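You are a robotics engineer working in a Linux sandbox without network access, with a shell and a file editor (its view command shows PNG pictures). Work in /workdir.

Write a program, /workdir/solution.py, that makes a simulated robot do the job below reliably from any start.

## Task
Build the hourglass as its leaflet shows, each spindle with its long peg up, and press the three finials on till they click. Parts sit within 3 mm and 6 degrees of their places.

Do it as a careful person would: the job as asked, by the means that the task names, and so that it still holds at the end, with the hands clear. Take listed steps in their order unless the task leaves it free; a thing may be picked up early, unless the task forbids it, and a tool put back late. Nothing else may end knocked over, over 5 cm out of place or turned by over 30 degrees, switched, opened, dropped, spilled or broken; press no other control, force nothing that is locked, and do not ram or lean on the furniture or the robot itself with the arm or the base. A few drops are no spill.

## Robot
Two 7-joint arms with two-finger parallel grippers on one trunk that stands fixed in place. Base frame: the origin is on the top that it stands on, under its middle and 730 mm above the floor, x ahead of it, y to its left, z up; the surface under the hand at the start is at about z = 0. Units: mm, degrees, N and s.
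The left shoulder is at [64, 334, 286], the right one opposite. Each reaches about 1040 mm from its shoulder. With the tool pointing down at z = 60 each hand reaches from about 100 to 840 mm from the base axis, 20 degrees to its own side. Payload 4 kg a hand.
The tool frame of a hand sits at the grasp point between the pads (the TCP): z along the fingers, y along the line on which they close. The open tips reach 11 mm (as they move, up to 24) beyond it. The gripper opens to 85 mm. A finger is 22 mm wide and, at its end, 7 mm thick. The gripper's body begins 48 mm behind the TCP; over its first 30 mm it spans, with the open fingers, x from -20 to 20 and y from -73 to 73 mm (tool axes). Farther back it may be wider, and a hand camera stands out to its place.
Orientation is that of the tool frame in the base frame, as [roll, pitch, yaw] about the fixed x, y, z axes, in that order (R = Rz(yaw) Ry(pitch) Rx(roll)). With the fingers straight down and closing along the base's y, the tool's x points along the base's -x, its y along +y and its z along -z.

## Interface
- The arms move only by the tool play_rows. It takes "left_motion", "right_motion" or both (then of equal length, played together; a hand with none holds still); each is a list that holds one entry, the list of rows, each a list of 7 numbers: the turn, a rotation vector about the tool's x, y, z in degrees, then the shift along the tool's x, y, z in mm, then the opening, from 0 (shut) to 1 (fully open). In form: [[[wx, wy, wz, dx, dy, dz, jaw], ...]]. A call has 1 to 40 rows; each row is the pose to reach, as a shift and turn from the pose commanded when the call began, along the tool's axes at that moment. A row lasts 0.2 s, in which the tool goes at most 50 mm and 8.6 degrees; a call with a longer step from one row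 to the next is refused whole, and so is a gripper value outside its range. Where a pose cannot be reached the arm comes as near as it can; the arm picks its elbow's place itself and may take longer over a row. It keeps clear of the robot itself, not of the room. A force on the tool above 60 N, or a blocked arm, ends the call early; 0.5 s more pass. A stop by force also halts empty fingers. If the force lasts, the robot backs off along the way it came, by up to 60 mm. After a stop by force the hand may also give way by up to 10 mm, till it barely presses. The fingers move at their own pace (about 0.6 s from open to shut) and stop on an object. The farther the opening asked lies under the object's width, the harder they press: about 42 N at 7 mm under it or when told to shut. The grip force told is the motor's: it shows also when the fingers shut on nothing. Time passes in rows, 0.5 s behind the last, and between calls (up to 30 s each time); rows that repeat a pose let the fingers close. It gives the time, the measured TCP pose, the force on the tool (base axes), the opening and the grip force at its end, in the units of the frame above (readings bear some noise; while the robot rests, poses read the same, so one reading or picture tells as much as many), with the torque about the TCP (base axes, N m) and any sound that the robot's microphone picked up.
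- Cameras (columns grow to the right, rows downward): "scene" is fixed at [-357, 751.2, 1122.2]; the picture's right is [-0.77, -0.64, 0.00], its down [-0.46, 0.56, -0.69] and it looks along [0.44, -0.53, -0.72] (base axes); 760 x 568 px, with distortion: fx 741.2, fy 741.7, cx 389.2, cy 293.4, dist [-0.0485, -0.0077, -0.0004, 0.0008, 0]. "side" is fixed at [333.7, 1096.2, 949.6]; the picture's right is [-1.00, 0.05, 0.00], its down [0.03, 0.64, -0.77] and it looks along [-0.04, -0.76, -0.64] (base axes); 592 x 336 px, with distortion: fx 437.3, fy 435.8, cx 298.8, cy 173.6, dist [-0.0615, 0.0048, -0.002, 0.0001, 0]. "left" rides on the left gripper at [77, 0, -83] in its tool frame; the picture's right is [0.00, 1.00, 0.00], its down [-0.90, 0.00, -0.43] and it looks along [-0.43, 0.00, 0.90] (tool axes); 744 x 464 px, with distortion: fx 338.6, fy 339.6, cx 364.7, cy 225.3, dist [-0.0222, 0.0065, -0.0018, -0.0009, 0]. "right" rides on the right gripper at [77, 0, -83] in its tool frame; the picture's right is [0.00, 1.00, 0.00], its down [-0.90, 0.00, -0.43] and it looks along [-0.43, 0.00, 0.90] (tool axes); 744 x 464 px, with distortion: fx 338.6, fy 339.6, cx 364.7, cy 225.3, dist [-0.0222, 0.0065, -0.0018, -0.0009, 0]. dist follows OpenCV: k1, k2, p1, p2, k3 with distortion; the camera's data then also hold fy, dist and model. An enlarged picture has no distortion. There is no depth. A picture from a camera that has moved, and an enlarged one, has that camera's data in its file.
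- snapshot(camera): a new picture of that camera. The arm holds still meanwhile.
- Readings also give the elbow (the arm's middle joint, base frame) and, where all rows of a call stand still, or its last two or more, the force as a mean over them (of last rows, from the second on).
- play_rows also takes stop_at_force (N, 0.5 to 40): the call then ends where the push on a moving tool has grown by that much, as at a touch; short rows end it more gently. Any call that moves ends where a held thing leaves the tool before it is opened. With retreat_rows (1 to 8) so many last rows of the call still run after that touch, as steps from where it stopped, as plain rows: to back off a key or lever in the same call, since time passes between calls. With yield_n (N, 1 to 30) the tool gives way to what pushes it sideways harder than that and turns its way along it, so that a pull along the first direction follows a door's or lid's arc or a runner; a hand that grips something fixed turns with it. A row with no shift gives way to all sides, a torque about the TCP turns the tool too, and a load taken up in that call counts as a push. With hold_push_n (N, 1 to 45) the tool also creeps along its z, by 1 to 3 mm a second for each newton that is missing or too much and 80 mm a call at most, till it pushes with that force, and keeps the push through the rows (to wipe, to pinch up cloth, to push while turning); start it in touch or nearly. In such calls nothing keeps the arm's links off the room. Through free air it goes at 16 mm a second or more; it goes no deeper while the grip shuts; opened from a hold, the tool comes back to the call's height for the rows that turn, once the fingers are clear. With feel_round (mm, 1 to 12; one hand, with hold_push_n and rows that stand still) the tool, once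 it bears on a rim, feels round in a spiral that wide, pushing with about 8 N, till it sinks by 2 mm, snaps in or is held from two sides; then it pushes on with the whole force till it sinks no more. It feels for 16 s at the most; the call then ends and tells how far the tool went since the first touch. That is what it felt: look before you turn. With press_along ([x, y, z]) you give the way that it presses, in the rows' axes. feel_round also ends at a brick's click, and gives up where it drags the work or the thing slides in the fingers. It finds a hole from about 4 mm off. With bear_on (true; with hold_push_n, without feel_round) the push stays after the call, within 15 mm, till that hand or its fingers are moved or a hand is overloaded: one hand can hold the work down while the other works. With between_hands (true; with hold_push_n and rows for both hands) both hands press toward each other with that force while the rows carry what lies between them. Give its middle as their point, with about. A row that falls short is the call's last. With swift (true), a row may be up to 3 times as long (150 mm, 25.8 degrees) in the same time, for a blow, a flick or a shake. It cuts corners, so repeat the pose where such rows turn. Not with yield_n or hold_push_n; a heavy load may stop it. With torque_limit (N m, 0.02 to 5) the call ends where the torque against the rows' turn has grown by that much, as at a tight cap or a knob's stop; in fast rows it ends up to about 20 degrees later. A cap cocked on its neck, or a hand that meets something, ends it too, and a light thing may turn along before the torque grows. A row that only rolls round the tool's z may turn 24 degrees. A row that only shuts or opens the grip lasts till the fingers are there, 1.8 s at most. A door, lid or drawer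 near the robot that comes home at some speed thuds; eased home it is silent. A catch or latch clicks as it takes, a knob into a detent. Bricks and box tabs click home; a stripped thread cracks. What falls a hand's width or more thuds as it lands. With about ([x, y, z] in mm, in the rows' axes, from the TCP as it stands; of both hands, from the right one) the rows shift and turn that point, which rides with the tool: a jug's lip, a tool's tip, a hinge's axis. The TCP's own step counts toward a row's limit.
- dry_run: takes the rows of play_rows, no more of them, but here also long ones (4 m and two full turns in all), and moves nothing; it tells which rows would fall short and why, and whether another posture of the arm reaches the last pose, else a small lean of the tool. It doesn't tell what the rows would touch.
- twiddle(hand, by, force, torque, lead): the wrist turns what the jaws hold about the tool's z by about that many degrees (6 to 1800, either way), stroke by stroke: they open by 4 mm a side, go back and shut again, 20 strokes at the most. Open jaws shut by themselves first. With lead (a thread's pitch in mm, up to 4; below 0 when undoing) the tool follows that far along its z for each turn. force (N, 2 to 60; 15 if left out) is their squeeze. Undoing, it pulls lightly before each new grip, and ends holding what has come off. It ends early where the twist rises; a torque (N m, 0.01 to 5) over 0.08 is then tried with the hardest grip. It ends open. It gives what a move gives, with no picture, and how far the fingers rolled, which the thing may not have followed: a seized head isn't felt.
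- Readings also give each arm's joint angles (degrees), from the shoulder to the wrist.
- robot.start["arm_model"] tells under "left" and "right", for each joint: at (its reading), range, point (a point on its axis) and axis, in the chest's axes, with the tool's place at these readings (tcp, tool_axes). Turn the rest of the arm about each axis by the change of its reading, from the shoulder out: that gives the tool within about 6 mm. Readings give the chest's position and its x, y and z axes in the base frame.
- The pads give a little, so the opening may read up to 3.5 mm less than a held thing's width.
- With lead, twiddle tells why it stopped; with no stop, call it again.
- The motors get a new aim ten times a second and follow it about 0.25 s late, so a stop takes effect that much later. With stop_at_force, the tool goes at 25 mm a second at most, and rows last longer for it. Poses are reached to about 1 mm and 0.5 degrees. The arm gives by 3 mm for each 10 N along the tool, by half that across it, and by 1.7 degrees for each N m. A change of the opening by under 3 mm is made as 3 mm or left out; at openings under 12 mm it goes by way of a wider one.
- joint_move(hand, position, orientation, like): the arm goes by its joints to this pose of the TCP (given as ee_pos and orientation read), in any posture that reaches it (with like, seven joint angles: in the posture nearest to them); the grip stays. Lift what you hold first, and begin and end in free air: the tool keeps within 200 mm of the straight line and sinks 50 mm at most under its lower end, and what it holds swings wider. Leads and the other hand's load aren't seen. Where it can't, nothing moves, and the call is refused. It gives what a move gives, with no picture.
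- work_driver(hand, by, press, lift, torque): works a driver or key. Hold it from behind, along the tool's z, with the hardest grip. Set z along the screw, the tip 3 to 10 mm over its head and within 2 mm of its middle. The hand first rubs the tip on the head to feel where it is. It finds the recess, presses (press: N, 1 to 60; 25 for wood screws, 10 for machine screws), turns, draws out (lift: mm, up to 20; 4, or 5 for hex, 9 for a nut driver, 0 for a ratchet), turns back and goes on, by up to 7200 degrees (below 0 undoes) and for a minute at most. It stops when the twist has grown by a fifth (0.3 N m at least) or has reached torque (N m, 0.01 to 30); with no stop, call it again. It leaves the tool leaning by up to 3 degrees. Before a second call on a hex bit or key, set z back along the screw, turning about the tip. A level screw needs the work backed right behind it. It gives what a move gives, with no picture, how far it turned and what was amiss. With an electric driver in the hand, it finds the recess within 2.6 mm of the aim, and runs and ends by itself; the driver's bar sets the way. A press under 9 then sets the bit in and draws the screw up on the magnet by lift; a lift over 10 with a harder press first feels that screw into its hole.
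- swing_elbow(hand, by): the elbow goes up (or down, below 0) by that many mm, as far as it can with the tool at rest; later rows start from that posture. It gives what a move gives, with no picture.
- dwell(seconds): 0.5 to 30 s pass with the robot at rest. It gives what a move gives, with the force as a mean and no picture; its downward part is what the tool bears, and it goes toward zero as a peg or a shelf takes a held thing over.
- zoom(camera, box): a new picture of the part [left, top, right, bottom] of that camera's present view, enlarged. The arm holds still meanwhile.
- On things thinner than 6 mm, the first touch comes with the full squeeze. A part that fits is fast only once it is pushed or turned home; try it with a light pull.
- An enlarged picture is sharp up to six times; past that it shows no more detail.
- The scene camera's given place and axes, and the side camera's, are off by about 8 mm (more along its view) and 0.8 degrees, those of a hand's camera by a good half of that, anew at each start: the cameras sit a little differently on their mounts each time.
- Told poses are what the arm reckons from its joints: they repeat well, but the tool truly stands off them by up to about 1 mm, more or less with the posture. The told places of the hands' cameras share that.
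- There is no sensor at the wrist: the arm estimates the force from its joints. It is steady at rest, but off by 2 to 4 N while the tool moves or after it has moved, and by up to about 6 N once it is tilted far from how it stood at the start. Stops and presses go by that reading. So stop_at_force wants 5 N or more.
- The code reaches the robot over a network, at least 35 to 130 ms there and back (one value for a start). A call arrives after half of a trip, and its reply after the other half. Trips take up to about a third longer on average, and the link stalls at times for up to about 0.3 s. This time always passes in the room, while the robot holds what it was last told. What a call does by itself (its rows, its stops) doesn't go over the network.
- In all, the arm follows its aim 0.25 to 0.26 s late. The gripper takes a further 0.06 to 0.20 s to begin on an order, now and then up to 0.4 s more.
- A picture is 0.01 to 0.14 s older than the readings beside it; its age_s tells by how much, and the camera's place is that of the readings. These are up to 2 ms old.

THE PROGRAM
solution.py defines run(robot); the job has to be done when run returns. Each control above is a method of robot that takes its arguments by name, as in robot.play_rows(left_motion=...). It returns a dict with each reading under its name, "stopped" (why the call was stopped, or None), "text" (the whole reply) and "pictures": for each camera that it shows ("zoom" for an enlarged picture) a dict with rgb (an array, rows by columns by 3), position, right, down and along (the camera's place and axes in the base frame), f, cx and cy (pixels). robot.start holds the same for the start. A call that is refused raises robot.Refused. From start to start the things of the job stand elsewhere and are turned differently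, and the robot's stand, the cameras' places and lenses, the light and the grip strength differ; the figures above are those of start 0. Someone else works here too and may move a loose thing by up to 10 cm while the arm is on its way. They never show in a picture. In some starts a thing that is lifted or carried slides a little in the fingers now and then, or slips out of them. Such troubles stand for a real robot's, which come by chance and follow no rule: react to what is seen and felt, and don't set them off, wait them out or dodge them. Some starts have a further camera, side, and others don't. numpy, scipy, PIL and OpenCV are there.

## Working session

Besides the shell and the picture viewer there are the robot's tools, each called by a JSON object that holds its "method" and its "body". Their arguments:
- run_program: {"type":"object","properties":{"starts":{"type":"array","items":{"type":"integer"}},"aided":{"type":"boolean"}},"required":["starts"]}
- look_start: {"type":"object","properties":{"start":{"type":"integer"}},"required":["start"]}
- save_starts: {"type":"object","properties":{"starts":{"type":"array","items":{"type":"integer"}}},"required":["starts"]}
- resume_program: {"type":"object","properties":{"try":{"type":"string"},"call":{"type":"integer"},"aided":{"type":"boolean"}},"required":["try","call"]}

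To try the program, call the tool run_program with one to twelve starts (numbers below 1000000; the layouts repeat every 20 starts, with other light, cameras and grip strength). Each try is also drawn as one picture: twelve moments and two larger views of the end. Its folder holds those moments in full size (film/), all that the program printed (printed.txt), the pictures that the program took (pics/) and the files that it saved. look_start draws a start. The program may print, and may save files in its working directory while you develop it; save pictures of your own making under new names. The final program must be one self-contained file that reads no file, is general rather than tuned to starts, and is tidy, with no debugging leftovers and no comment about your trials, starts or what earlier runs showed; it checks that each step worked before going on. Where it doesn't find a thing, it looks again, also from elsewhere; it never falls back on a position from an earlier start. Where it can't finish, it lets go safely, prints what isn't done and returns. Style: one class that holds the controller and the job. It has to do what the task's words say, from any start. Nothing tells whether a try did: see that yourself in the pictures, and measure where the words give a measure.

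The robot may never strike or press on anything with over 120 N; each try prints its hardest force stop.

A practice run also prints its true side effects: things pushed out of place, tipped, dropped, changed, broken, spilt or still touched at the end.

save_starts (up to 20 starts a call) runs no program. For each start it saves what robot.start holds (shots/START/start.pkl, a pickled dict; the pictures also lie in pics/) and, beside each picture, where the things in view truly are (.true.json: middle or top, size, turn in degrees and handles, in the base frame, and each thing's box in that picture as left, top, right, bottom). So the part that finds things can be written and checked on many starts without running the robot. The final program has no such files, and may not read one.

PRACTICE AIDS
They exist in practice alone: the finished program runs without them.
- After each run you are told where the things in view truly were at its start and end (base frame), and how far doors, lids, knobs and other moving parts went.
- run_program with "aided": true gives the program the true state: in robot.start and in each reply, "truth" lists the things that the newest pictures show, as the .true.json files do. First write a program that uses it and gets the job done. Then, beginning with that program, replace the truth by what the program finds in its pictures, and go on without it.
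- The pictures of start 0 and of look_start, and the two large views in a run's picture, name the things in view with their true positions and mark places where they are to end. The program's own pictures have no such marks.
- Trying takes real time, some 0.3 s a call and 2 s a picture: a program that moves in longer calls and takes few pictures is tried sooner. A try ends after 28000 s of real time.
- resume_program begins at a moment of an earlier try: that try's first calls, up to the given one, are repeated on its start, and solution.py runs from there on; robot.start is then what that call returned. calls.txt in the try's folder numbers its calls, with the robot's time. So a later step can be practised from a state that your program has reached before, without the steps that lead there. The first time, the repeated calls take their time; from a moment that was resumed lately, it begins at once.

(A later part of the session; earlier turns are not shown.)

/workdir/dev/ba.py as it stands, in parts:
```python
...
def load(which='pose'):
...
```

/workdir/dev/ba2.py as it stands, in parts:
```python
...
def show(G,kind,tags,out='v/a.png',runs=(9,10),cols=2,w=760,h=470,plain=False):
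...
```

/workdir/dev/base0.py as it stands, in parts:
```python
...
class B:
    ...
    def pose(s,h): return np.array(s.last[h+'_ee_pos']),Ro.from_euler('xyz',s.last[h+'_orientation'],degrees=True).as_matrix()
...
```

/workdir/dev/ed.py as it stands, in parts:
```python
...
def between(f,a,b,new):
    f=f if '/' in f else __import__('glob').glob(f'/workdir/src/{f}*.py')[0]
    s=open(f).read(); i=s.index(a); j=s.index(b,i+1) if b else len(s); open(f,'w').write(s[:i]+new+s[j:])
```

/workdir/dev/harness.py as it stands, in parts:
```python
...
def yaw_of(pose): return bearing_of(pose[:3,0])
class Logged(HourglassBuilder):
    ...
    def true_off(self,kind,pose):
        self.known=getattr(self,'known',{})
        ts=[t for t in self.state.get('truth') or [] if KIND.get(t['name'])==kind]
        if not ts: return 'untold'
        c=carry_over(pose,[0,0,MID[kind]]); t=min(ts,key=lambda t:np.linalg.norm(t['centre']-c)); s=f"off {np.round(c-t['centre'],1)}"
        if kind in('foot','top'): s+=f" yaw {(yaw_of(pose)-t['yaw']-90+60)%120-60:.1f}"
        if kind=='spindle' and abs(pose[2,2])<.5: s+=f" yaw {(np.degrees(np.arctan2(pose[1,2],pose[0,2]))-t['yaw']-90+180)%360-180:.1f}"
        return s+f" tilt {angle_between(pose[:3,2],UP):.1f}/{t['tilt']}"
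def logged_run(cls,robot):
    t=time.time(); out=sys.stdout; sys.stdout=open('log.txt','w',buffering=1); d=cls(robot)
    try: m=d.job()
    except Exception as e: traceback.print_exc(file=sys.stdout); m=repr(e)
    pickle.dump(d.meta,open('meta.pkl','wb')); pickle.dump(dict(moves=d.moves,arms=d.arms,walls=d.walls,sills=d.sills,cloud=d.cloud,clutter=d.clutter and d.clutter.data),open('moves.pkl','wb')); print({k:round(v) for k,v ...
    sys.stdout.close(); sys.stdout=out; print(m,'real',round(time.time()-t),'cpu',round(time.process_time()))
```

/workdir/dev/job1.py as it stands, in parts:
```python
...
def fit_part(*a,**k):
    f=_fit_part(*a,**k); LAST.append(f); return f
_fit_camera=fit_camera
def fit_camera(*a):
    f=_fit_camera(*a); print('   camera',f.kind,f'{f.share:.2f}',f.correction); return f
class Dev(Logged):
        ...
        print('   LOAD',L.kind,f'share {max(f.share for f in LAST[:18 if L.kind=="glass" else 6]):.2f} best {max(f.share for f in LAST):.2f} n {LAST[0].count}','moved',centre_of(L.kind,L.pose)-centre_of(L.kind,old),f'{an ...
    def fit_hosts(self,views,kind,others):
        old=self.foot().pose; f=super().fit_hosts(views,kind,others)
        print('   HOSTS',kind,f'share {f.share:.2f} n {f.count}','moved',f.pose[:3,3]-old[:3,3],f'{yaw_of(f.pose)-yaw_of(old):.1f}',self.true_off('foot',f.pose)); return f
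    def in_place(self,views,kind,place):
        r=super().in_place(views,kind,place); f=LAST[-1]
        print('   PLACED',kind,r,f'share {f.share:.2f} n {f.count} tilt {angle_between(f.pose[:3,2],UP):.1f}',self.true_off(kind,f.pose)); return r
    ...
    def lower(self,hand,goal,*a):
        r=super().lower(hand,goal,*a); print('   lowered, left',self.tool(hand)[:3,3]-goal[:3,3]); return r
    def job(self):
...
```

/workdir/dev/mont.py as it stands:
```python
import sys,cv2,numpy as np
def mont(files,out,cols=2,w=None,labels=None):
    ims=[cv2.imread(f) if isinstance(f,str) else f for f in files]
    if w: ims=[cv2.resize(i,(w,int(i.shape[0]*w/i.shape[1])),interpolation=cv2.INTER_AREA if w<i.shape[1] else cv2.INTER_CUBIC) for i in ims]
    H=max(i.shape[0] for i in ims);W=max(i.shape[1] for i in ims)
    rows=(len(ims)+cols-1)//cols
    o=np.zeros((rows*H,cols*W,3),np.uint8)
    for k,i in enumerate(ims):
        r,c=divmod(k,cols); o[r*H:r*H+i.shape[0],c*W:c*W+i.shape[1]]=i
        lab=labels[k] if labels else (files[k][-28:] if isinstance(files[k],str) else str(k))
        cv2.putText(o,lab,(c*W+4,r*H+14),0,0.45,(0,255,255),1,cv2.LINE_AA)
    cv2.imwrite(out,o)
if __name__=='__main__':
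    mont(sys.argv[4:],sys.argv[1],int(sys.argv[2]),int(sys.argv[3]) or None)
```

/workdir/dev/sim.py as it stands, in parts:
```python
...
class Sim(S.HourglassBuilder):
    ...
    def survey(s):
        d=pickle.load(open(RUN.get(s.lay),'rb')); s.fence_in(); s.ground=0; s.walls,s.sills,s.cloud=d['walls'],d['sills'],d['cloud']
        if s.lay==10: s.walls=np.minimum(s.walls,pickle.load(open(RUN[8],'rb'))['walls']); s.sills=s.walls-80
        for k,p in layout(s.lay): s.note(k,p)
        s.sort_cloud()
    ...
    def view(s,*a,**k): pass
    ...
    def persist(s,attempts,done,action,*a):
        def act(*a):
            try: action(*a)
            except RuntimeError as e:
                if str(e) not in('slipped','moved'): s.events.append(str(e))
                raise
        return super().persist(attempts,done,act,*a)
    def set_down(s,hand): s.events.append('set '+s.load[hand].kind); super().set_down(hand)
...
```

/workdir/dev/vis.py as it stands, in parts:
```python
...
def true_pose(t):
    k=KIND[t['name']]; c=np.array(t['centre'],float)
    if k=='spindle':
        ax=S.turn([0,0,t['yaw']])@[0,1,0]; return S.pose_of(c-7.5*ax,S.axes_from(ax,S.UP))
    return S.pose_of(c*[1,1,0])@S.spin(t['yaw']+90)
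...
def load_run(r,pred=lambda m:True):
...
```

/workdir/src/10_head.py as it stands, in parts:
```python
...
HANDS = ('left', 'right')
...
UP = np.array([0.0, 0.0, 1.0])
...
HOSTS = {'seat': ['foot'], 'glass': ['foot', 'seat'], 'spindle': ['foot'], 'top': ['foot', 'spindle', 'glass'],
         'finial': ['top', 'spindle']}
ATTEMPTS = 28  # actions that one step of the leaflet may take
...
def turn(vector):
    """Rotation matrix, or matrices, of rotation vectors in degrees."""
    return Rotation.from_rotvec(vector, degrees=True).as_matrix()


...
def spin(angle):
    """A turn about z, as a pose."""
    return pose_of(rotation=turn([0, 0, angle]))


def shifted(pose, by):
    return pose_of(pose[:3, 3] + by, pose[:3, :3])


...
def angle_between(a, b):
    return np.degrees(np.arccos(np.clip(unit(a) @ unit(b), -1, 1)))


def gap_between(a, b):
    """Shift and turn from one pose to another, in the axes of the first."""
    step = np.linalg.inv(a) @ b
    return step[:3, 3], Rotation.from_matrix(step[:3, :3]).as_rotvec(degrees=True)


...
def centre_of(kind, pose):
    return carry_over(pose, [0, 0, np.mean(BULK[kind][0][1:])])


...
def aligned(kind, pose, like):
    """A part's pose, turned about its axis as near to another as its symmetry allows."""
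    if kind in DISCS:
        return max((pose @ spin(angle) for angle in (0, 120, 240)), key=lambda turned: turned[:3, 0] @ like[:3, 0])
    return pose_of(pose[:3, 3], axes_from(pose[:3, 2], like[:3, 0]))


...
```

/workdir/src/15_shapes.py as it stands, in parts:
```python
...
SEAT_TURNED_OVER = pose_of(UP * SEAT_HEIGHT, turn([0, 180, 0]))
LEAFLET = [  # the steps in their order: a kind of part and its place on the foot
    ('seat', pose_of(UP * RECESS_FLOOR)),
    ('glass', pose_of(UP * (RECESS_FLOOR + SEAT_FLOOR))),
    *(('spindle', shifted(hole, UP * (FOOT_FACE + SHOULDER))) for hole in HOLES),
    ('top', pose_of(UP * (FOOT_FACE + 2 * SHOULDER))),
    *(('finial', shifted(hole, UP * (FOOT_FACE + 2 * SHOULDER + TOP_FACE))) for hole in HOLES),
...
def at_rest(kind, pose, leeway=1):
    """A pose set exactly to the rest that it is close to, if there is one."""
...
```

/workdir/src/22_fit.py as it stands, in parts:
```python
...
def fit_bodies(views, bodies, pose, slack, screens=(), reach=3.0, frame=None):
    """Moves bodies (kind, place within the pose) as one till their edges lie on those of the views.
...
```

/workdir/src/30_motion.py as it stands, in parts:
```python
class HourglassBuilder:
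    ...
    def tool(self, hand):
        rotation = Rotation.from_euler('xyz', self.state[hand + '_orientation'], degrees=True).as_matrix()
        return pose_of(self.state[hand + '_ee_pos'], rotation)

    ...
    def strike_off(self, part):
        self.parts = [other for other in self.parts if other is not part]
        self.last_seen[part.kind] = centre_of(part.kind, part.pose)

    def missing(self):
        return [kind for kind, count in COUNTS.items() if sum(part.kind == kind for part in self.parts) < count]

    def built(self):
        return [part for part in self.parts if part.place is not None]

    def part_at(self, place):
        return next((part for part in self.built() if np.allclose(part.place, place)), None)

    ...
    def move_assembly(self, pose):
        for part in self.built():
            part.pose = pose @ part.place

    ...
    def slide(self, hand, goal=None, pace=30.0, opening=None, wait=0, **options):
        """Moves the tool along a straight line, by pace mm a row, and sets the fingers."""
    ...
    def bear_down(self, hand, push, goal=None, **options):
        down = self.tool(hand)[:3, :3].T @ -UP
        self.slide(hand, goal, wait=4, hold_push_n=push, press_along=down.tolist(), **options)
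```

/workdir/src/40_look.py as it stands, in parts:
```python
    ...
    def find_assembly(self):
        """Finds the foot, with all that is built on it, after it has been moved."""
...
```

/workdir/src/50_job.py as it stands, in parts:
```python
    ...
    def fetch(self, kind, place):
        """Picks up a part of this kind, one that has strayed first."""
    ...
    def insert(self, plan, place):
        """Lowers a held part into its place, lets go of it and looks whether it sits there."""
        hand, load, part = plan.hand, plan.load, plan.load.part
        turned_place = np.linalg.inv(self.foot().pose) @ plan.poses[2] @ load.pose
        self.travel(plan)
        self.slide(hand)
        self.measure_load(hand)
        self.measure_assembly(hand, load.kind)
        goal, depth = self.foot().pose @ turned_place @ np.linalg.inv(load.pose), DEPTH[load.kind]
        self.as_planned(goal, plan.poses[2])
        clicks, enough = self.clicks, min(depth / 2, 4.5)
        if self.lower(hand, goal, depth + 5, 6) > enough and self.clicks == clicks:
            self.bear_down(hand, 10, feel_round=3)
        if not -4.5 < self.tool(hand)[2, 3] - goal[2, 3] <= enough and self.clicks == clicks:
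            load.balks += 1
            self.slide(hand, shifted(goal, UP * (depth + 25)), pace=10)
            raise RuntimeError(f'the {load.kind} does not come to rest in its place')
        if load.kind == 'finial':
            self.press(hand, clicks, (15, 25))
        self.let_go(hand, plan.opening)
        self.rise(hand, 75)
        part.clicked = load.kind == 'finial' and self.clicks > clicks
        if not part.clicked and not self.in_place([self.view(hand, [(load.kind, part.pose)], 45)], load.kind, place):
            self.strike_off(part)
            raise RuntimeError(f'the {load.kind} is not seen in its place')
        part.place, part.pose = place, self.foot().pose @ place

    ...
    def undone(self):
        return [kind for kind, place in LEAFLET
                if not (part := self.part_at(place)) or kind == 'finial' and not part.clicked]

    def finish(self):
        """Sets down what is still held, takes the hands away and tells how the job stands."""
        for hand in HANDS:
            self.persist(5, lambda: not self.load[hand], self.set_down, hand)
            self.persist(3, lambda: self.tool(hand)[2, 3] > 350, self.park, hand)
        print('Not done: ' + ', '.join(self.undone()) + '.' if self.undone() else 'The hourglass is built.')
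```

View /workdir/v/show.png

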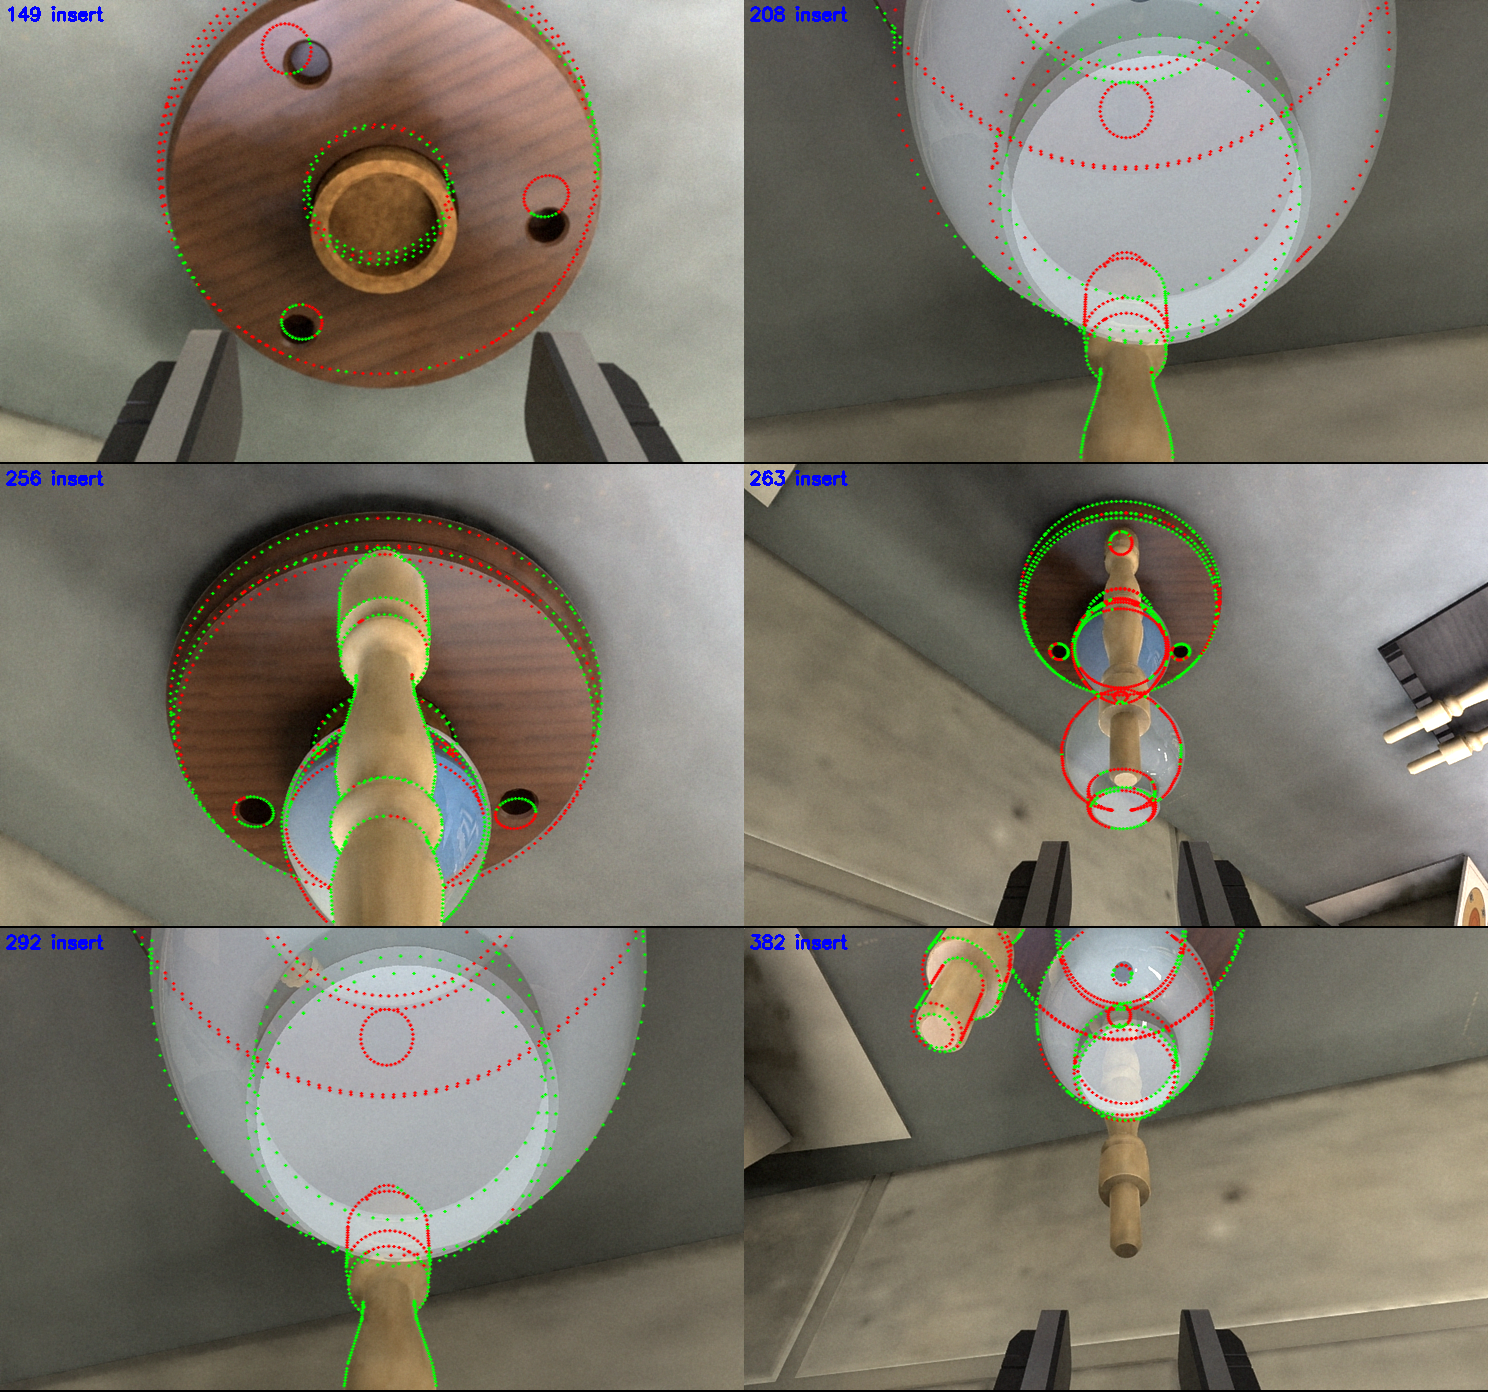

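```bash
cd /workdir && for f in runs/01[5-8]*/log.txt runs/02*/log.txt; do awk -v f=$(basename $(dirname $f)) '/LOAD/{k=$2} /#[0-9]+ p/{p2=p1; p1=$0} /lowered, left/{l=$0; pre=p1} /since the first touch|feel|drag/{split(pre,a," "); s=$0; sub(/.*s\) /,"",s); print f,k,"F",a[8],a[9],a[10],l,"|",substr(s,1,150)}' $f; done | sed 's/the left tool went since the first touch//; s/the right tool went since the first touch//; s/lowered, left//' | cut -c1-200
```

```text
015_start36 top F 2.1 1.2 1.2     [ 1.02  0.51 25.69] | : [-1.8, -0.1, -0.5]
015_start36 top F 0.2 0.1 -0.1     [ 1.03 -0.02 25.53] | : [-2.4, 0.9, -0.1]
015_start36 top F 0.8 1.1 0.5     [ 0.65  0.14 25.56] | : [-0.7, -2.5, 0.0]
015_start36 top F 0.7 0.2 -1.2     [ 0.78  0.18 25.98] | : [-2.4, 0.7, 0.0]
015_start36 top F 0.5 1.0 -0.6     [ 0.96  0.73 25.93] | : [-1.8, 0.3, 0.1]
015_start36 top F 1.5 0.5 -0.3     [ 0.85  0.14 25.44] | : [-0.5, -2.0, -0.1]
015_start36 top F 0.8 0.7 -1.1     [ 0.87  0.12 25.77] | : [0.2, -2.8, -0.1]
015_start36 top F 0.7 1.0 -1.5     [ 0.51 -0.05 25.26] | : [-2.6, 0.2, 0.0]
015_start36 top F 1.0 0.0 0.2     [ 0.76  1.17 25.55] | : [-0.3, -2.4, -0.1]
015_start36 top F 1.2 0.6 -1.2     [ 0.56  0.69 24.88] | : [-2.6, 0.0, 0.0]
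015_start36 top F 0.5 1.0 0.4     [ 1.38  0.48 25.13] | : [0.4, -3.2, 0.0]
015_start36 top F 1.3 1.6 -0.9     [ 1.11  0.2  25.36] | : [0.0, -2.6, 0.0]
015_start36 top F 1.6 -0.4 -0.3     [ 0.53 -0.21 25.6 ] | : [0.2, -2.3, 0.0]
015_start36 top F 0.7 -0.4 0.2     [ 0.83  0.14 25.58] | : [0.4, -2.5, 0.0]
015_start36 top F 0.0 0.7 -0.6     [ 0.13 -0.17 25.52] | : [-2.8, -0.4, -0.1]
015_start36 top F 2.1 -0.1 -0.6     [ 1.53 -0.07 25.04] | : [-0.1, -2.0, 0.0]
015_start36 top F 1.1 -0.5 -0.2     [ 1.03 -0.33 25.63] | : [-2.4, 0.3, 0.0]
015_start36 top F 2.2 0.0 0.1     [ 1.16 -0.46 25.57] | : [-2.1, 0.2, 0.0]
015_start36 top F 1.8 0.1 -1.1     [ 0.75 -0.25 25.52] | : [-1.8, 0.6, 0.0]
016_start23 glass F -0.5 -1.0 -0.9     [-0.24  0.26  8.33] | : [-0.2, -2.1, -8.4] stopped in row 5 (right hand): it sank and bears again, or is held from two sides; the c
016_start27 glass F 1.0 -0.9 2.3     [0.45 0.68 9.94] | : [-0.7, 2.1, -0.4]
016_start27 glass F -1.1 -0.8 1.9     [-0.49 -0.39  9.88] | : [1.4, -2.0, 0.0]
016_start27 glass F -0.6 -0.5 1.8     [0.7  0.73 9.63] | : [2.2, -1.3, -0.1]
016_start30 spindle F -1.3 -0.6 -0.4     [ 0.56  0.2  10.7 ] | : [2.6, -0.9, -1.5]
022_start71 seat F -0.6 -0.9 0.1     [ 0.59 -0.29  3.2 ] | : [4.5, 4.0, -3.7]
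```

```bash
cd /workdir && cat > dev/t32.py <<'E'
from vis import *
rng=np.random.default_rng(int(sys.argv[1]))
SL=(3,3,.5,.1,.1,3)
rows=[]
runs=sorted(glob.glob('runs/018*/')+glob.glob('runs/022*/'))[int(sys.argv[1])::2]
for r in runs:
    vs=load_run(r.rstrip('/'),lambda m:m['tag']=='insert' and m['load'])
    for v in vs[1::2]:
        m=v.m; kind=m['load'][0]; built=[(k,p) for k,p,b in m['parts'] if b]
        foot=S.at_rest('foot',next(p for k,p in built if k=='foot')); F=next(p for k,p in built if k=='foot')
        hosts=[(k,np.linalg.inv(F)@p) for k,p in built if k in S.HOSTS[kind] and k!='glass']
        others=[(kind,m['tool']@m['load'][1])]+[(k,p) for k,p in built if k not in S.HOSTS[kind]]
        def f(pose,reach=3): return S.fit_bodies([v],hosts,pose,SL,others,reach)
        def multi(first):
            return max((f(f(first.pose@S.spin(a),7).pose) for a in (0,6,-6)),key=lambda x:x.share)
        def err(a,b): s,t=S.gap_between(a,b); return max(np.linalg.norm(s[:2]),abs(t[2])*.8)
        ref=f(foot); alt=multi(ref)
        a=rng.uniform(0,360); start=S.shifted(ref.pose,S.turn([0,0,a])[:,0]*rng.uniform(4,8))@S.spin(rng.uniform(-8,8))
        one=f(start); two=multi(one)
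        rows.append((kind,ref.share,alt.share,err(ref.pose,alt.pose),one.share,err(ref.pose,one.pose),two.share,err(ref.pose,two.pose),v.file))
pickle.dump(rows,open(f'/tmp/h{sys.argv[1]}.pkl','wb'))
E
export OMP_NUM_THREADS=1; (timeout 570 python dev/t32.py 0 & timeout 570 python dev/t32.py 1; wait); python - <<'E'
import pickle,numpy as np
rows=pickle.load(open('/tmp/h0.pkl','rb'))+pickle.load(open('/tmp/h1.pkl','rb'))
for k in ('seat','glass','spindle','top','finial'):
    a=np.array([r[1:8] for r in rows if r[0]==k])
    print(k,len(a),'ref share q',np.quantile(a[:,0],[0,.1,.5]).round(2),'| alt better by>.05 & moved>1.2:',((a[:,1]>a[:,0]+.05)&(a[:,2]>1.2)).sum(),'| one bad',(a[:,4]>1.5).sum(),'accepted bad',((a[:,4]>1.5)&(a[:,3]>.42)).sum(),'max bad share',a[a[:,4]>1.5,3].max(initial=0).round(2),'| two bad',((np.where(a[:,5]>a[:,3]+.05,a[:,6],a[:,4]))>1.5).sum())
for r in rows:
    if r[2]>r[1]+.03 and r[3]>1.2: print(r[0],np.round(r[1:8],2),r[8])
E
```

```text
seat 16 ref share q [0.71 0.74 0.81] | alt better by>.05 & moved>1.2: 0 | one bad 15 accepted bad 6 max bad share 0.72 | two bad 0
glass 16 ref share q [0.47 0.5  0.68] | alt better by>.05 & moved>1.2: 1 | one bad 13 accepted bad 3 max bad share 0.48 | two bad 1
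spindle 52 ref share q [0.22 0.4  0.69] | alt better by>.05 & moved>1.2: 0 | one bad 50 accepted bad 15 max bad share 0.53 | two bad 28
top 16 ref share q [0.44 0.47 0.55] | alt better by>.05 & moved>1.2: 0 | one bad 16 accepted bad 0 max bad share 0.39 | two bad 7
finial 45 ref share q [0.6  0.61 0.68] | alt better by>.05 & moved>1.2: 0 | one bad 42 accepted bad 13 max bad share 0.53 | two bad 11
spindle [0.67 0.71 1.22 0.48 3.3  0.71 1.11] runs/022_start66/pics/313_zoom.png
glass [0.47 0.64 2.66 0.28 5.82 0.62 2.83] runs/022_start71/pics/200_zoom.png
spindle [0.64 0.67 2.55 0.39 3.93 0.67 3.93] runs/022_start71/pics/453_zoom.png
spindle [0.65 0.68 2.05 0.38 1.53 0.67 2.  ] runs/018_start31/pics/345_zoom.png
```

```bash
cd /workdir && python - <<'E'
s=open('dev/t32.py').read()
s=s.replace('''            return max((f(f(first.pose@S.spin(a),7).pose) for a in (0,6,-6)),key=lambda x:x.share)''','''            steps=[[0,0,0]]+[S.turn([0,0,h])[:,0]*5.5 for h in range(0,360,60)]
            best=max((f(S.shifted(first.pose,st)@S.spin(a),4) for st in steps for a in (0,6,-6)),key=lambda x:x.share)
            return f(best.pose)''').replace("ref=f(foot); alt=multi(ref)","ref=f(foot); alt=multi(SimpleNamespace(pose=foot)) if ref.share<.6 else ref").replace("two=multi(one)","two=multi(SimpleNamespace(pose=start))").replace("vs[1::2]","vs[1::2][::2]")
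open('dev/t32.py','w').write(s)
E
export OMP_NUM_THREADS=1; time (timeout 570 python dev/t32.py 0 & timeout 570 python dev/t32.py 1; wait); cat > dev/t32b.py <<'E'
import pickle,numpy as np
rows=pickle.load(open('/tmp/h0.pkl','rb'))+pickle.load(open('/tmp/h1.pkl','rb'))
for k in ('seat','glass','spindle','top','finial'):
    a=np.array([r[1:8] for r in rows if r[0]==k])
    if not len(a): continue
    print(k,len(a),'ref share q',np.quantile(a[:,0],[0,.1,.5]).round(2),'| alt better by>.05 & moved>1.2:',((a[:,1]>a[:,0]+.05)&(a[:,2]>1.2)).sum(),'| one bad',(a[:,4]>1.5).sum(),'accepted bad',((a[:,4]>1.5)&(a[:,3]>.42)).sum(),'max bad share',a[a[:,4]>1.5,3].max(initial=0).round(2),'| two bad',((np.where(a[:,5]>a[:,3]+.05,a[:,6],a[:,4]))>1.5).sum())
for r in rows:
    if r[2]>r[1]+.03 and r[3]>1.2 or r[7]>1.5: print(r[0],np.round(r[1:8],2),r[8])
E
python dev/t32b.py
```

```text
seat 16 ref share q [0.71 0.74 0.81] | alt better by>.05 & moved>1.2: 0 | one bad 11 accepted bad 5 max bad share 0.48 | two bad 0
spindle 33 ref share q [0.22 0.43 0.69] | alt better by>.05 & moved>1.2: 1 | one bad 33 accepted bad 13 max bad share 0.71 | two bad 15
top 2 ref share q [0.54 0.54 0.57] | alt better by>.05 & moved>1.2: 0 | one bad 2 accepted bad 0 max bad share 0.27 | two bad 0
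finial 28 ref share q [0.6  0.61 0.66] | alt better by>.05 & moved>1.2: 0 | one bad 25 accepted bad 2 max bad share 0.49 | two bad 0
spindle [0.73 0.73 0.   0.41 3.97 0.74 3.02] runs/018_start28/pics/287_zoom.png
spindle [0.66 0.66 0.   0.4  1.96 0.67 2.92] runs/018_start48/pics/313_zoom.png
spindle [0.69 0.69 0.   0.37 5.27 0.71 5.96] runs/018_start53/pics/288_zoom.png
spindle [0.39 0.48 3.67 0.43 2.41 0.48 3.45] runs/018_start55/pics/310_zoom.png
spindle [0.64 0.64 0.   0.39 6.52 0.65 5.35] runs/022_start66/pics/353_zoom.png
spindle [ 0.28  0.28  5.59  0.16  6.12  0.32 10.67] runs/022_start71/pics/240_zoom.png
spindle [0.22 0.26 2.87 0.24 2.7  0.26 2.01] runs/018_start31/pics/310_zoom.png
spindle [0.71 0.71 0.   0.45 6.19 0.72 3.77] runs/018_start52/pics/320_zoom.png
spindle [0.64 0.64 0.   0.44 4.77 0.67 3.46] runs/018_start54/pics/281_zoom.png
spindle [0.7  0.7  0.   0.4  4.17 0.72 2.17] runs/018_start56/pics/288_zoom.png
spindle [0.69 0.69 0.   0.41 2.91 0.7  3.13] runs/018_start58/pics/306_zoom.png
spindle [0.73 0.73 0.   0.45 3.23 0.74 3.12] runs/018_start60/pics/301_zoom.png
spindle [0.63 0.63 0.   0.3  5.25 0.64 6.54] runs/022_start69/pics/297_zoom.png
spindle [0.64 0.64 0.   0.47 3.37 0.66 2.96] runs/022_start72/pics/325_zoom.png
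real	7m6.127s
user	13m46.825s
sys	0m1.385s
```

```bash
cd /workdir && cat > dev/t33.py <<'E'
from vis import *
rng=np.random.default_rng(int(sys.argv[1]))
SL=(3,3,.5,.1,.1,3)
rows=[]
runs=sorted(glob.glob('runs/017*/')+glob.glob('runs/018*/'))[int(sys.argv[1])::2]
for r in runs:
    vs=load_run(r.rstrip('/'),lambda m:m['tag']=='insert' and m['load'] and m['load'][0]=='spindle')
    for v in vs[1::2]:
        m=v.m; kind='spindle'; built=[(k,p) for k,p,b in m['parts'] if b]
        if len(built)<4: continue
        t=[t for t in m['truth'] or [] if t['name']=='hourglass foot']
        if not t: continue
        F=next(p for k,p in built if k=='foot'); foot=S.at_rest('foot',F); T=S.aligned('foot',true_pose(t[0]),foot)
        held=m['tool']@m['load'][1]
        hole=min(S.HOLES,key=lambda h:np.linalg.norm(((foot@h)[:3,3]-held[:3,3])[:2]))
        out=[]
        a=rng.choice([-2.5,2.5])
        for kinds in (['foot'],['foot','spindle']):
            hosts=[(k,np.linalg.inv(F)@p) for k,p in built if k in kinds]
            others=[(kind,held)]+[(k,p) for k,p in built if k not in kinds]
            for start in (foot,foot@S.spin(a)):
                f=S.fit_bodies([v],hosts,start,SL,others)
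                out+= [f.share,np.linalg.norm(((f.pose@hole)-(T@hole))[:2,3]),S.gap_between(T,f.pose)[1][2]]
        rows.append((len(built)-3,*out))
pickle.dump(rows,open(f'/tmp/h{sys.argv[1]}.pkl','wb'))
E
export OMP_NUM_THREADS=1; time (timeout 570 python dev/t33.py 0 & timeout 570 python dev/t33.py 1; wait); python - <<'E'
import pickle,numpy as np
np.set_printoptions(precision=2,suppress=True,linewidth=170)
a=np.array(pickle.load(open('/tmp/h0.pkl','rb'))+pickle.load(open('/tmp/h1.pkl','rb')))
for n in (1,2):
    b=a[a[:,0]==n]; print(n,len(b))
    for i,name in enumerate(['foot','foot turned','both','both turned']):
        print('  ',name,'share',np.quantile(b[:,1+3*i],[0,.1,.5]),'hole err',np.quantile(b[:,2+3*i],[.5,.9,1]),'yaw',np.quantile(abs(b[:,3+3*i]),[.5,.9,1]))
E
```

```text
1 25
   foot share [0.22 0.24 0.7 ] hole err [1.   1.57 2.64] yaw [0.21 0.84 1.03]
   foot turned share [0.21 0.23 0.7 ] hole err [1.8  2.87 3.42] yaw [2.28 3.2  3.87]
   both share [0.22 0.25 0.7 ] hole err [1.01 1.62 2.61] yaw [0.33 0.76 1.37]
   both turned share [0.22 0.23 0.7 ] hole err [1.32 2.61 2.94] yaw [1.49 2.61 3.6 ]
2 24
   foot share [0.39 0.64 0.69] hole err [0.82 1.46 1.58] yaw [0.29 0.96 1.25]
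   foot turned share [0.39 0.64 0.68] hole err [1.77 2.4  2.6 ] yaw [2.39 3.04 3.56]
   both share [0.43 0.64 0.68] hole err [0.81 1.5  1.74] yaw [0.36 0.66 0.83]
   both turned share [0.43 0.65 0.68] hole err [1.12 2.45 2.61] yaw [1.08 2.99 3.2 ]
real	0m35.567s
user	1m7.496s
sys	0m0.982s
```

```bash
cd /workdir && python - <<'E'
import sys; sys.path.insert(0,'/workdir/dev'); from ed import *
between('40','    def fit_hosts',None,'''    def measure_hosts(self, views, kind, pose=None):
        """Measures the parts that take one of this kind, which may hide them from a pose. Tells whether they show."""
        kinds, known = {*HOSTS[kind], 'spindle'} - {'glass'}, at_rest('foot', self.foot().pose)
        hosts = [(part.kind, part.place) for part in self.built() if part.kind in kinds]
        screens = [(part.kind, part.pose) for part in self.built() if part.kind not in kinds]
        screens += [] if pose is None else [(kind, pose)]

        def fit_from(start, reach=3):
            return fit_bodies(views, hosts, start, (3, 3, 0.5, 0.1, 0.1, 3), screens, reach)

        fit = fit_from(known)
        if fit.count and fit.share < 0.55:
            steps = [np.zeros(3)] + [5.5 * turn([0, 0, heading])[:, 0] for heading in range(0, 360, 60)]
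            nudged = (fit_from(shifted(known, step) @ spin(angle), 4) for step in steps for angle in (0, 6, -6))
            other = fit_from(max(nudged, key=lambda fit: fit.share).pose)
            fit = other if other.share > max(fit.share + 0.06, 0.55) else fit
        if fit.share > 0.42:
            self.move_assembly(fit.pose)
        return fit.share > 0.42

    def measure_assembly(self, hand, kind):
        """Measures the assembly from above the place of a part. If it doesn't show, it is looked for from elsewhere."""
        load = self.load[hand]
        views = [self.view(hand, [(part.kind, part.pose) for part in self.built() if part.kind in HOSTS[kind]])]
        if not self.measure_hosts(views, kind, load and self.tool(hand) @ load.pose) and not self.foot_confirmed:
            self.find_assembly()
            self.foot_confirmed = True
            raise RuntimeError('the foot had to be looked for')
        self.foot_confirmed = False

    def in_place(self, views, kind, place):
        """Whether the views show a part of this kind in its place."""
        self.measure_hosts(views, kind, self.foot().pose @ place)
        pose, others = self.foot().pose @ place, [(part.kind, part.pose) for part in self.built()]
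        fit = fit_part(views, kind, pose, (0.5, 0.5, 3, 2, 2, 1 if kind == 'top' else 1e-3), others, 2)
        off = centre_of(kind, fit.pose) - centre_of(kind, pose)
        return fit.evidence > 0 and np.linalg.norm(off) < 3 and angle_between(fit.pose[:3, 2], UP) < 5
''')
sub('50','''        if self.lower(hand, goal, depth + 5, 6) > enough and self.clicks == clicks:
            self.bear_down(hand, 10, feel_round=3)
''','''        self.lower(hand, goal, depth + 5, 6)
        for coaxing in ({}, {'feel_round': 3}):
            if self.tool(hand)[2, 3] - goal[2, 3] > enough and self.clicks == clicks:
                self.bear_down(hand, 10, **coaxing)
''')
sub('50','''            self.slide(hand, shifted(goal, UP * (depth + 25)), pace=10)
''','''            self.slide(hand, shifted(goal, UP * (depth + 25)), pace=10)
            if load.balks == 2:
                self.find_assembly()
''')
between('/workdir/dev/job1.py','    def fit_hosts','    def in_place','''    def measure_hosts(self,views,kind,*a):
        old=self.foot().pose; del BODIES[:]; r=super().measure_hosts(views,kind,*a); new=self.foot().pose
        print('   HOSTS',kind,r,f'share {BODIES[0].share:.2f}/{BODIES[-1].share:.2f} n {BODIES[0].count} fits {len(BODIES)}','moved',new[:3,3]-old[:3,3],f'{yaw_of(new)-yaw_of(old):.1f}',self.true_off('foot',new)); return r
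''')
sub('/workdir/dev/job1.py','_fit_camera=fit_camera\n','''_fit_bodies=fit_bodies; BODIES=[]
def fit_bodies(*a,**k):
    f=_fit_bodies(*a,**k); BODIES.append(f); return f
_fit_camera=fit_camera
''')
E
grep -n "fit_hosts\|measure_assembly" dev/*.py src/*.py | head; cat dev/sim.py | head -70
```

```text
dev/sim.py:67:    def measure_assembly(s,hand):
dev/sol_013.py:1256:    def fit_hosts(self, views, kind, others):
dev/sol_013.py:1262:    def measure_assembly(self, hand):
dev/sol_013.py:1266:        fit = self.fit_hosts(views, load.kind, [(load.kind, self.tool(hand) @ load.pose)])
dev/sol_013.py:1277:        hosts = self.fit_hosts(views, kind, [(kind, self.foot().pose @ place)])
dev/sol_013.py:1475:        self.measure_assembly(hand)
dev/sol_013.py:1627:    def fit_hosts(self,views,kind,others):
dev/sol_013.py:1628:        old=self.foot().pose; f=super().fit_hosts(views,kind,others)
src/40_look.py:359:    def measure_assembly(self, hand, kind):
src/50_job.py:228:        self.measure_assembly(hand, load.kind)
"""The job's logic and planning on the kinematic stand-in, with perfect sight and with injected troubles."""
import sys; sys.path[:0]=['.','dev']
from state import *
import io,contextlib
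RUN={}
for r in sorted(glob.glob('runs/01[2-9]_*/moves.pkl')):
    if 'walls' in pickle.load(open(r,'rb')) and '013_' not in r and '015_start30' not in r: RUN[int(r.split('start')[1].split('/')[0])%20]=r
RUN.setdefault(10,'runs/015_start30/moves.pkl')
def layout(s):
    T=true_parts(s); r=RUN[s].replace('moves','meta'); seen=[m for m in pickle.load(open(r,'rb'))if m['parts']]
    for m in seen[::-1]:
        if len(m['parts'])==10 and sum(b for k,p,b in m['parts'])==1:
            for k,p,b in m['parts']:
                if sum(kk==k for kk,_ in T)<S.COUNTS[k] and all(np.linalg.norm((p-q)[:3,3])>30 for kk,q in T): T.append((k,p))
    return T
class Sim(S.HourglassBuilder):
    def __init__(s,lay,seed,pdrop=0,pmove=0):
        super().__init__(Fake(S,lay)); s.lay=lay; s.rng=np.random.default_rng(seed); s.pdrop,s.pmove=pdrop,pmove; s.events=[]; s.fallen=[]; s.fuse=None
    def survey(s):
        d=pickle.load(open(RUN.get(s.lay),'rb')); s.fence_in(); s.ground=0; s.walls,s.sills,s.cloud=d['walls'],d['sills'],d['cloud']
        if s.lay==10: s.walls=np.minimum(s.walls,pickle.load(open(RUN[8],'rb'))['walls']); s.sills=s.walls-80
        for k,p in layout(s.lay): s.note(k,p)
        s.sort_cloud()
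    def free(s,kind,pose,me=None,gap=0):
        B=np.array(S.part_balls(kind)); c=S.carry_over(pose,B[:,:3]); r=B[:,3]-1
        names=[p.name for p in (s.built() if me is s.foot() else [me] if me else [])]+['table']
        ok=all((S.distance_to_solid(c,so)-r).min()>gap for so in s.solids() if so[0] not in names)
        return ok and s.distance_to_walls(c).min()>30 and (not s.clutter or s.clutter.query(c)[0].min()>55) and c[:,0].min()>-20
    def call(s,control,**a):
        if control=='play_rows':
            rep=s.robot.play_rows(**a)
            for h in S.HANDS:
                if s.load[h]: s.robot.st[h+'_width']=S.GRIP[s.load[h].kind][0]
            s.state.update(s.robot.st); return dict(rep)
        r=super().call(control,**a); h=a.get('hand')
        if h and s.load[h] and s.fuse is not None:
            s.fuse-=1
            if s.fuse<0:
                L=s.load[h]; s.fuse=None; at=S.centre_of(L.kind,s.tool(h)@L.pose); s.load[h]=None; L.part.pose=s.tool(h)@L.pose; s.strike_off(L.part)
                rests=S.RESTS[L.kind][L.kind=='spindle':]
                for n in range(999):
                    ht,tilt=rests[s.rng.integers(len(rests))]; p=S.pose_of(S.UP*ht,S.turn([0,0,s.rng.uniform(0,360)])@S.turn([0,tilt,0]))
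                    p=S.shifted(p,(at-S.centre_of(L.kind,p)+s.rng.normal(0,30+n,3))*[1,1,0])
                    if s.free(L.kind,p): break
                s.fallen.append((L.kind,p)); s.events.append(f'drop {L.kind} {S.centre_of(L.kind,p)[:2].round()} tilt {tilt}'); s.robot.st[h+'_width']=0
                raise RuntimeError('slipped')
        return r
    def grip(s,hand,part):
        s.jaw[hand]=0; s.state[hand+'_width']=s.robot.st[hand+'_width']=S.GRIP[part.kind][0]
        s.load[hand]=SimpleNamespace(part=part,kind=part.kind,pose=np.linalg.inv(s.tool(hand))@part.pose,balks=0)
        s.fuse=s.rng.integers(3) if s.rng.random()<s.pdrop else None
        return True
    def shove(s,part):
        if s.rng.random()<s.pmove:
            for n in range(99):
                p=S.shifted(part.pose,S.turn([0,0,s.rng.uniform(0,360)])[:,0]*s.rng.uniform(50,100))
                if s.free(part.kind,p,part,20 if part.kind!='foot' else 70):
                    s.events.append(f'move {part.kind} {p[:2,3].round()}'); part.pose=p
                    if part.kind=='foot': s.move_assembly(p)
                    raise RuntimeError('moved')
    def view(s,*a,**k): pass
    def scan(s,target,distances,hands=S.HANDS,earlier=()):
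        s.watch(target,distances,hands,((45,0,0),(0,0,0),(0,45,0)),earlier=earlier); return []
    def measure_part(s,hand,part):
        if part.kind!='spindle': s.shove(part)
    def measure_load(s,hand): pass
    def measure_assembly(s,hand):
        if len(s.built())==1: s.shove(s.foot())
    def in_place(s,*a): return True
    def lower(s,hand,goal,*a): s.slide(hand,goal); return 0
```

```bash
cd /workdir && sed -i 's/def measure_assembly(s,hand):/def measure_assembly(s,hand,kind):/' dev/sim.py && cat > dev/job2.py <<'E'

class SeatTest(Dev):
    def job(self):
        global hollow_end
        self.survey(); mode=int(abs(self.robot.start['left_joint angles'][0])*10)%3; print('MODE',mode)
        kind,place=LEAFLET[0]; seat=lambda:next(p for p in self.parts if p.kind=='seat')
        if mode:
            real,put=hollow_end,self.put_plan; hollow_end=lambda *a:0
            seat().pose=seat().pose@SEAT_TURNED_OVER
            def act():
                hand=next((h for h in HANDS if self.load[h]),None)
                self.set_down(hand) if hand else self.fetch(kind,place)
            self.persist(10,lambda:not any(self.load.values()) and 'seat' not in self.missing() and seat().pose[2,2]>(-.5 if mode==1 else .5),act)
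            hollow_end=real
        print('FORGET'); self.strike_off(seat())
        for kind,place in LEAFLET[:2]:
            self.persist(ATTEMPTS, lambda: self.part_at(place) or self.vain_searches > 2, self.advance, kind, place)
        self.finish()
        return f"mode {mode} undone {len(self.undone())} sim {self.state['t']:.0f} calls {self.n} setbacks {open('log.txt').read().count('Setback')}"
def run(robot): logged_run(SeatTest,robot)
E
dev/build.sh dev/harness.py dev/job1.py dev/job2.py; cat dev/build.sh; python -c "import solution"; python - <<'E'
import pickle,glob
print({int(f.split('/')[1]):int(abs(pickle.load(open(f,'rb'))['left_joint angles'][0])*10)%3 for f in sorted(glob.glob('shots/*/start.pkl'))})
E
```

```text
#!/bin/bash
cd /workdir; cat src/[1-8]*.py "$@" > solution.py
{0: 0, 1: 2, 10: 0, 11: 0, 12: 0, 13: 2, 14: 2, 15: 1, 16: 0, 17: 1, 18: 1, 19: 1, 2: 2, 3: 2, 4: 2, 46: 2, 5: 2, 53: 1, 6: 2, 7: 2, 8: 2, 9: 1}
```

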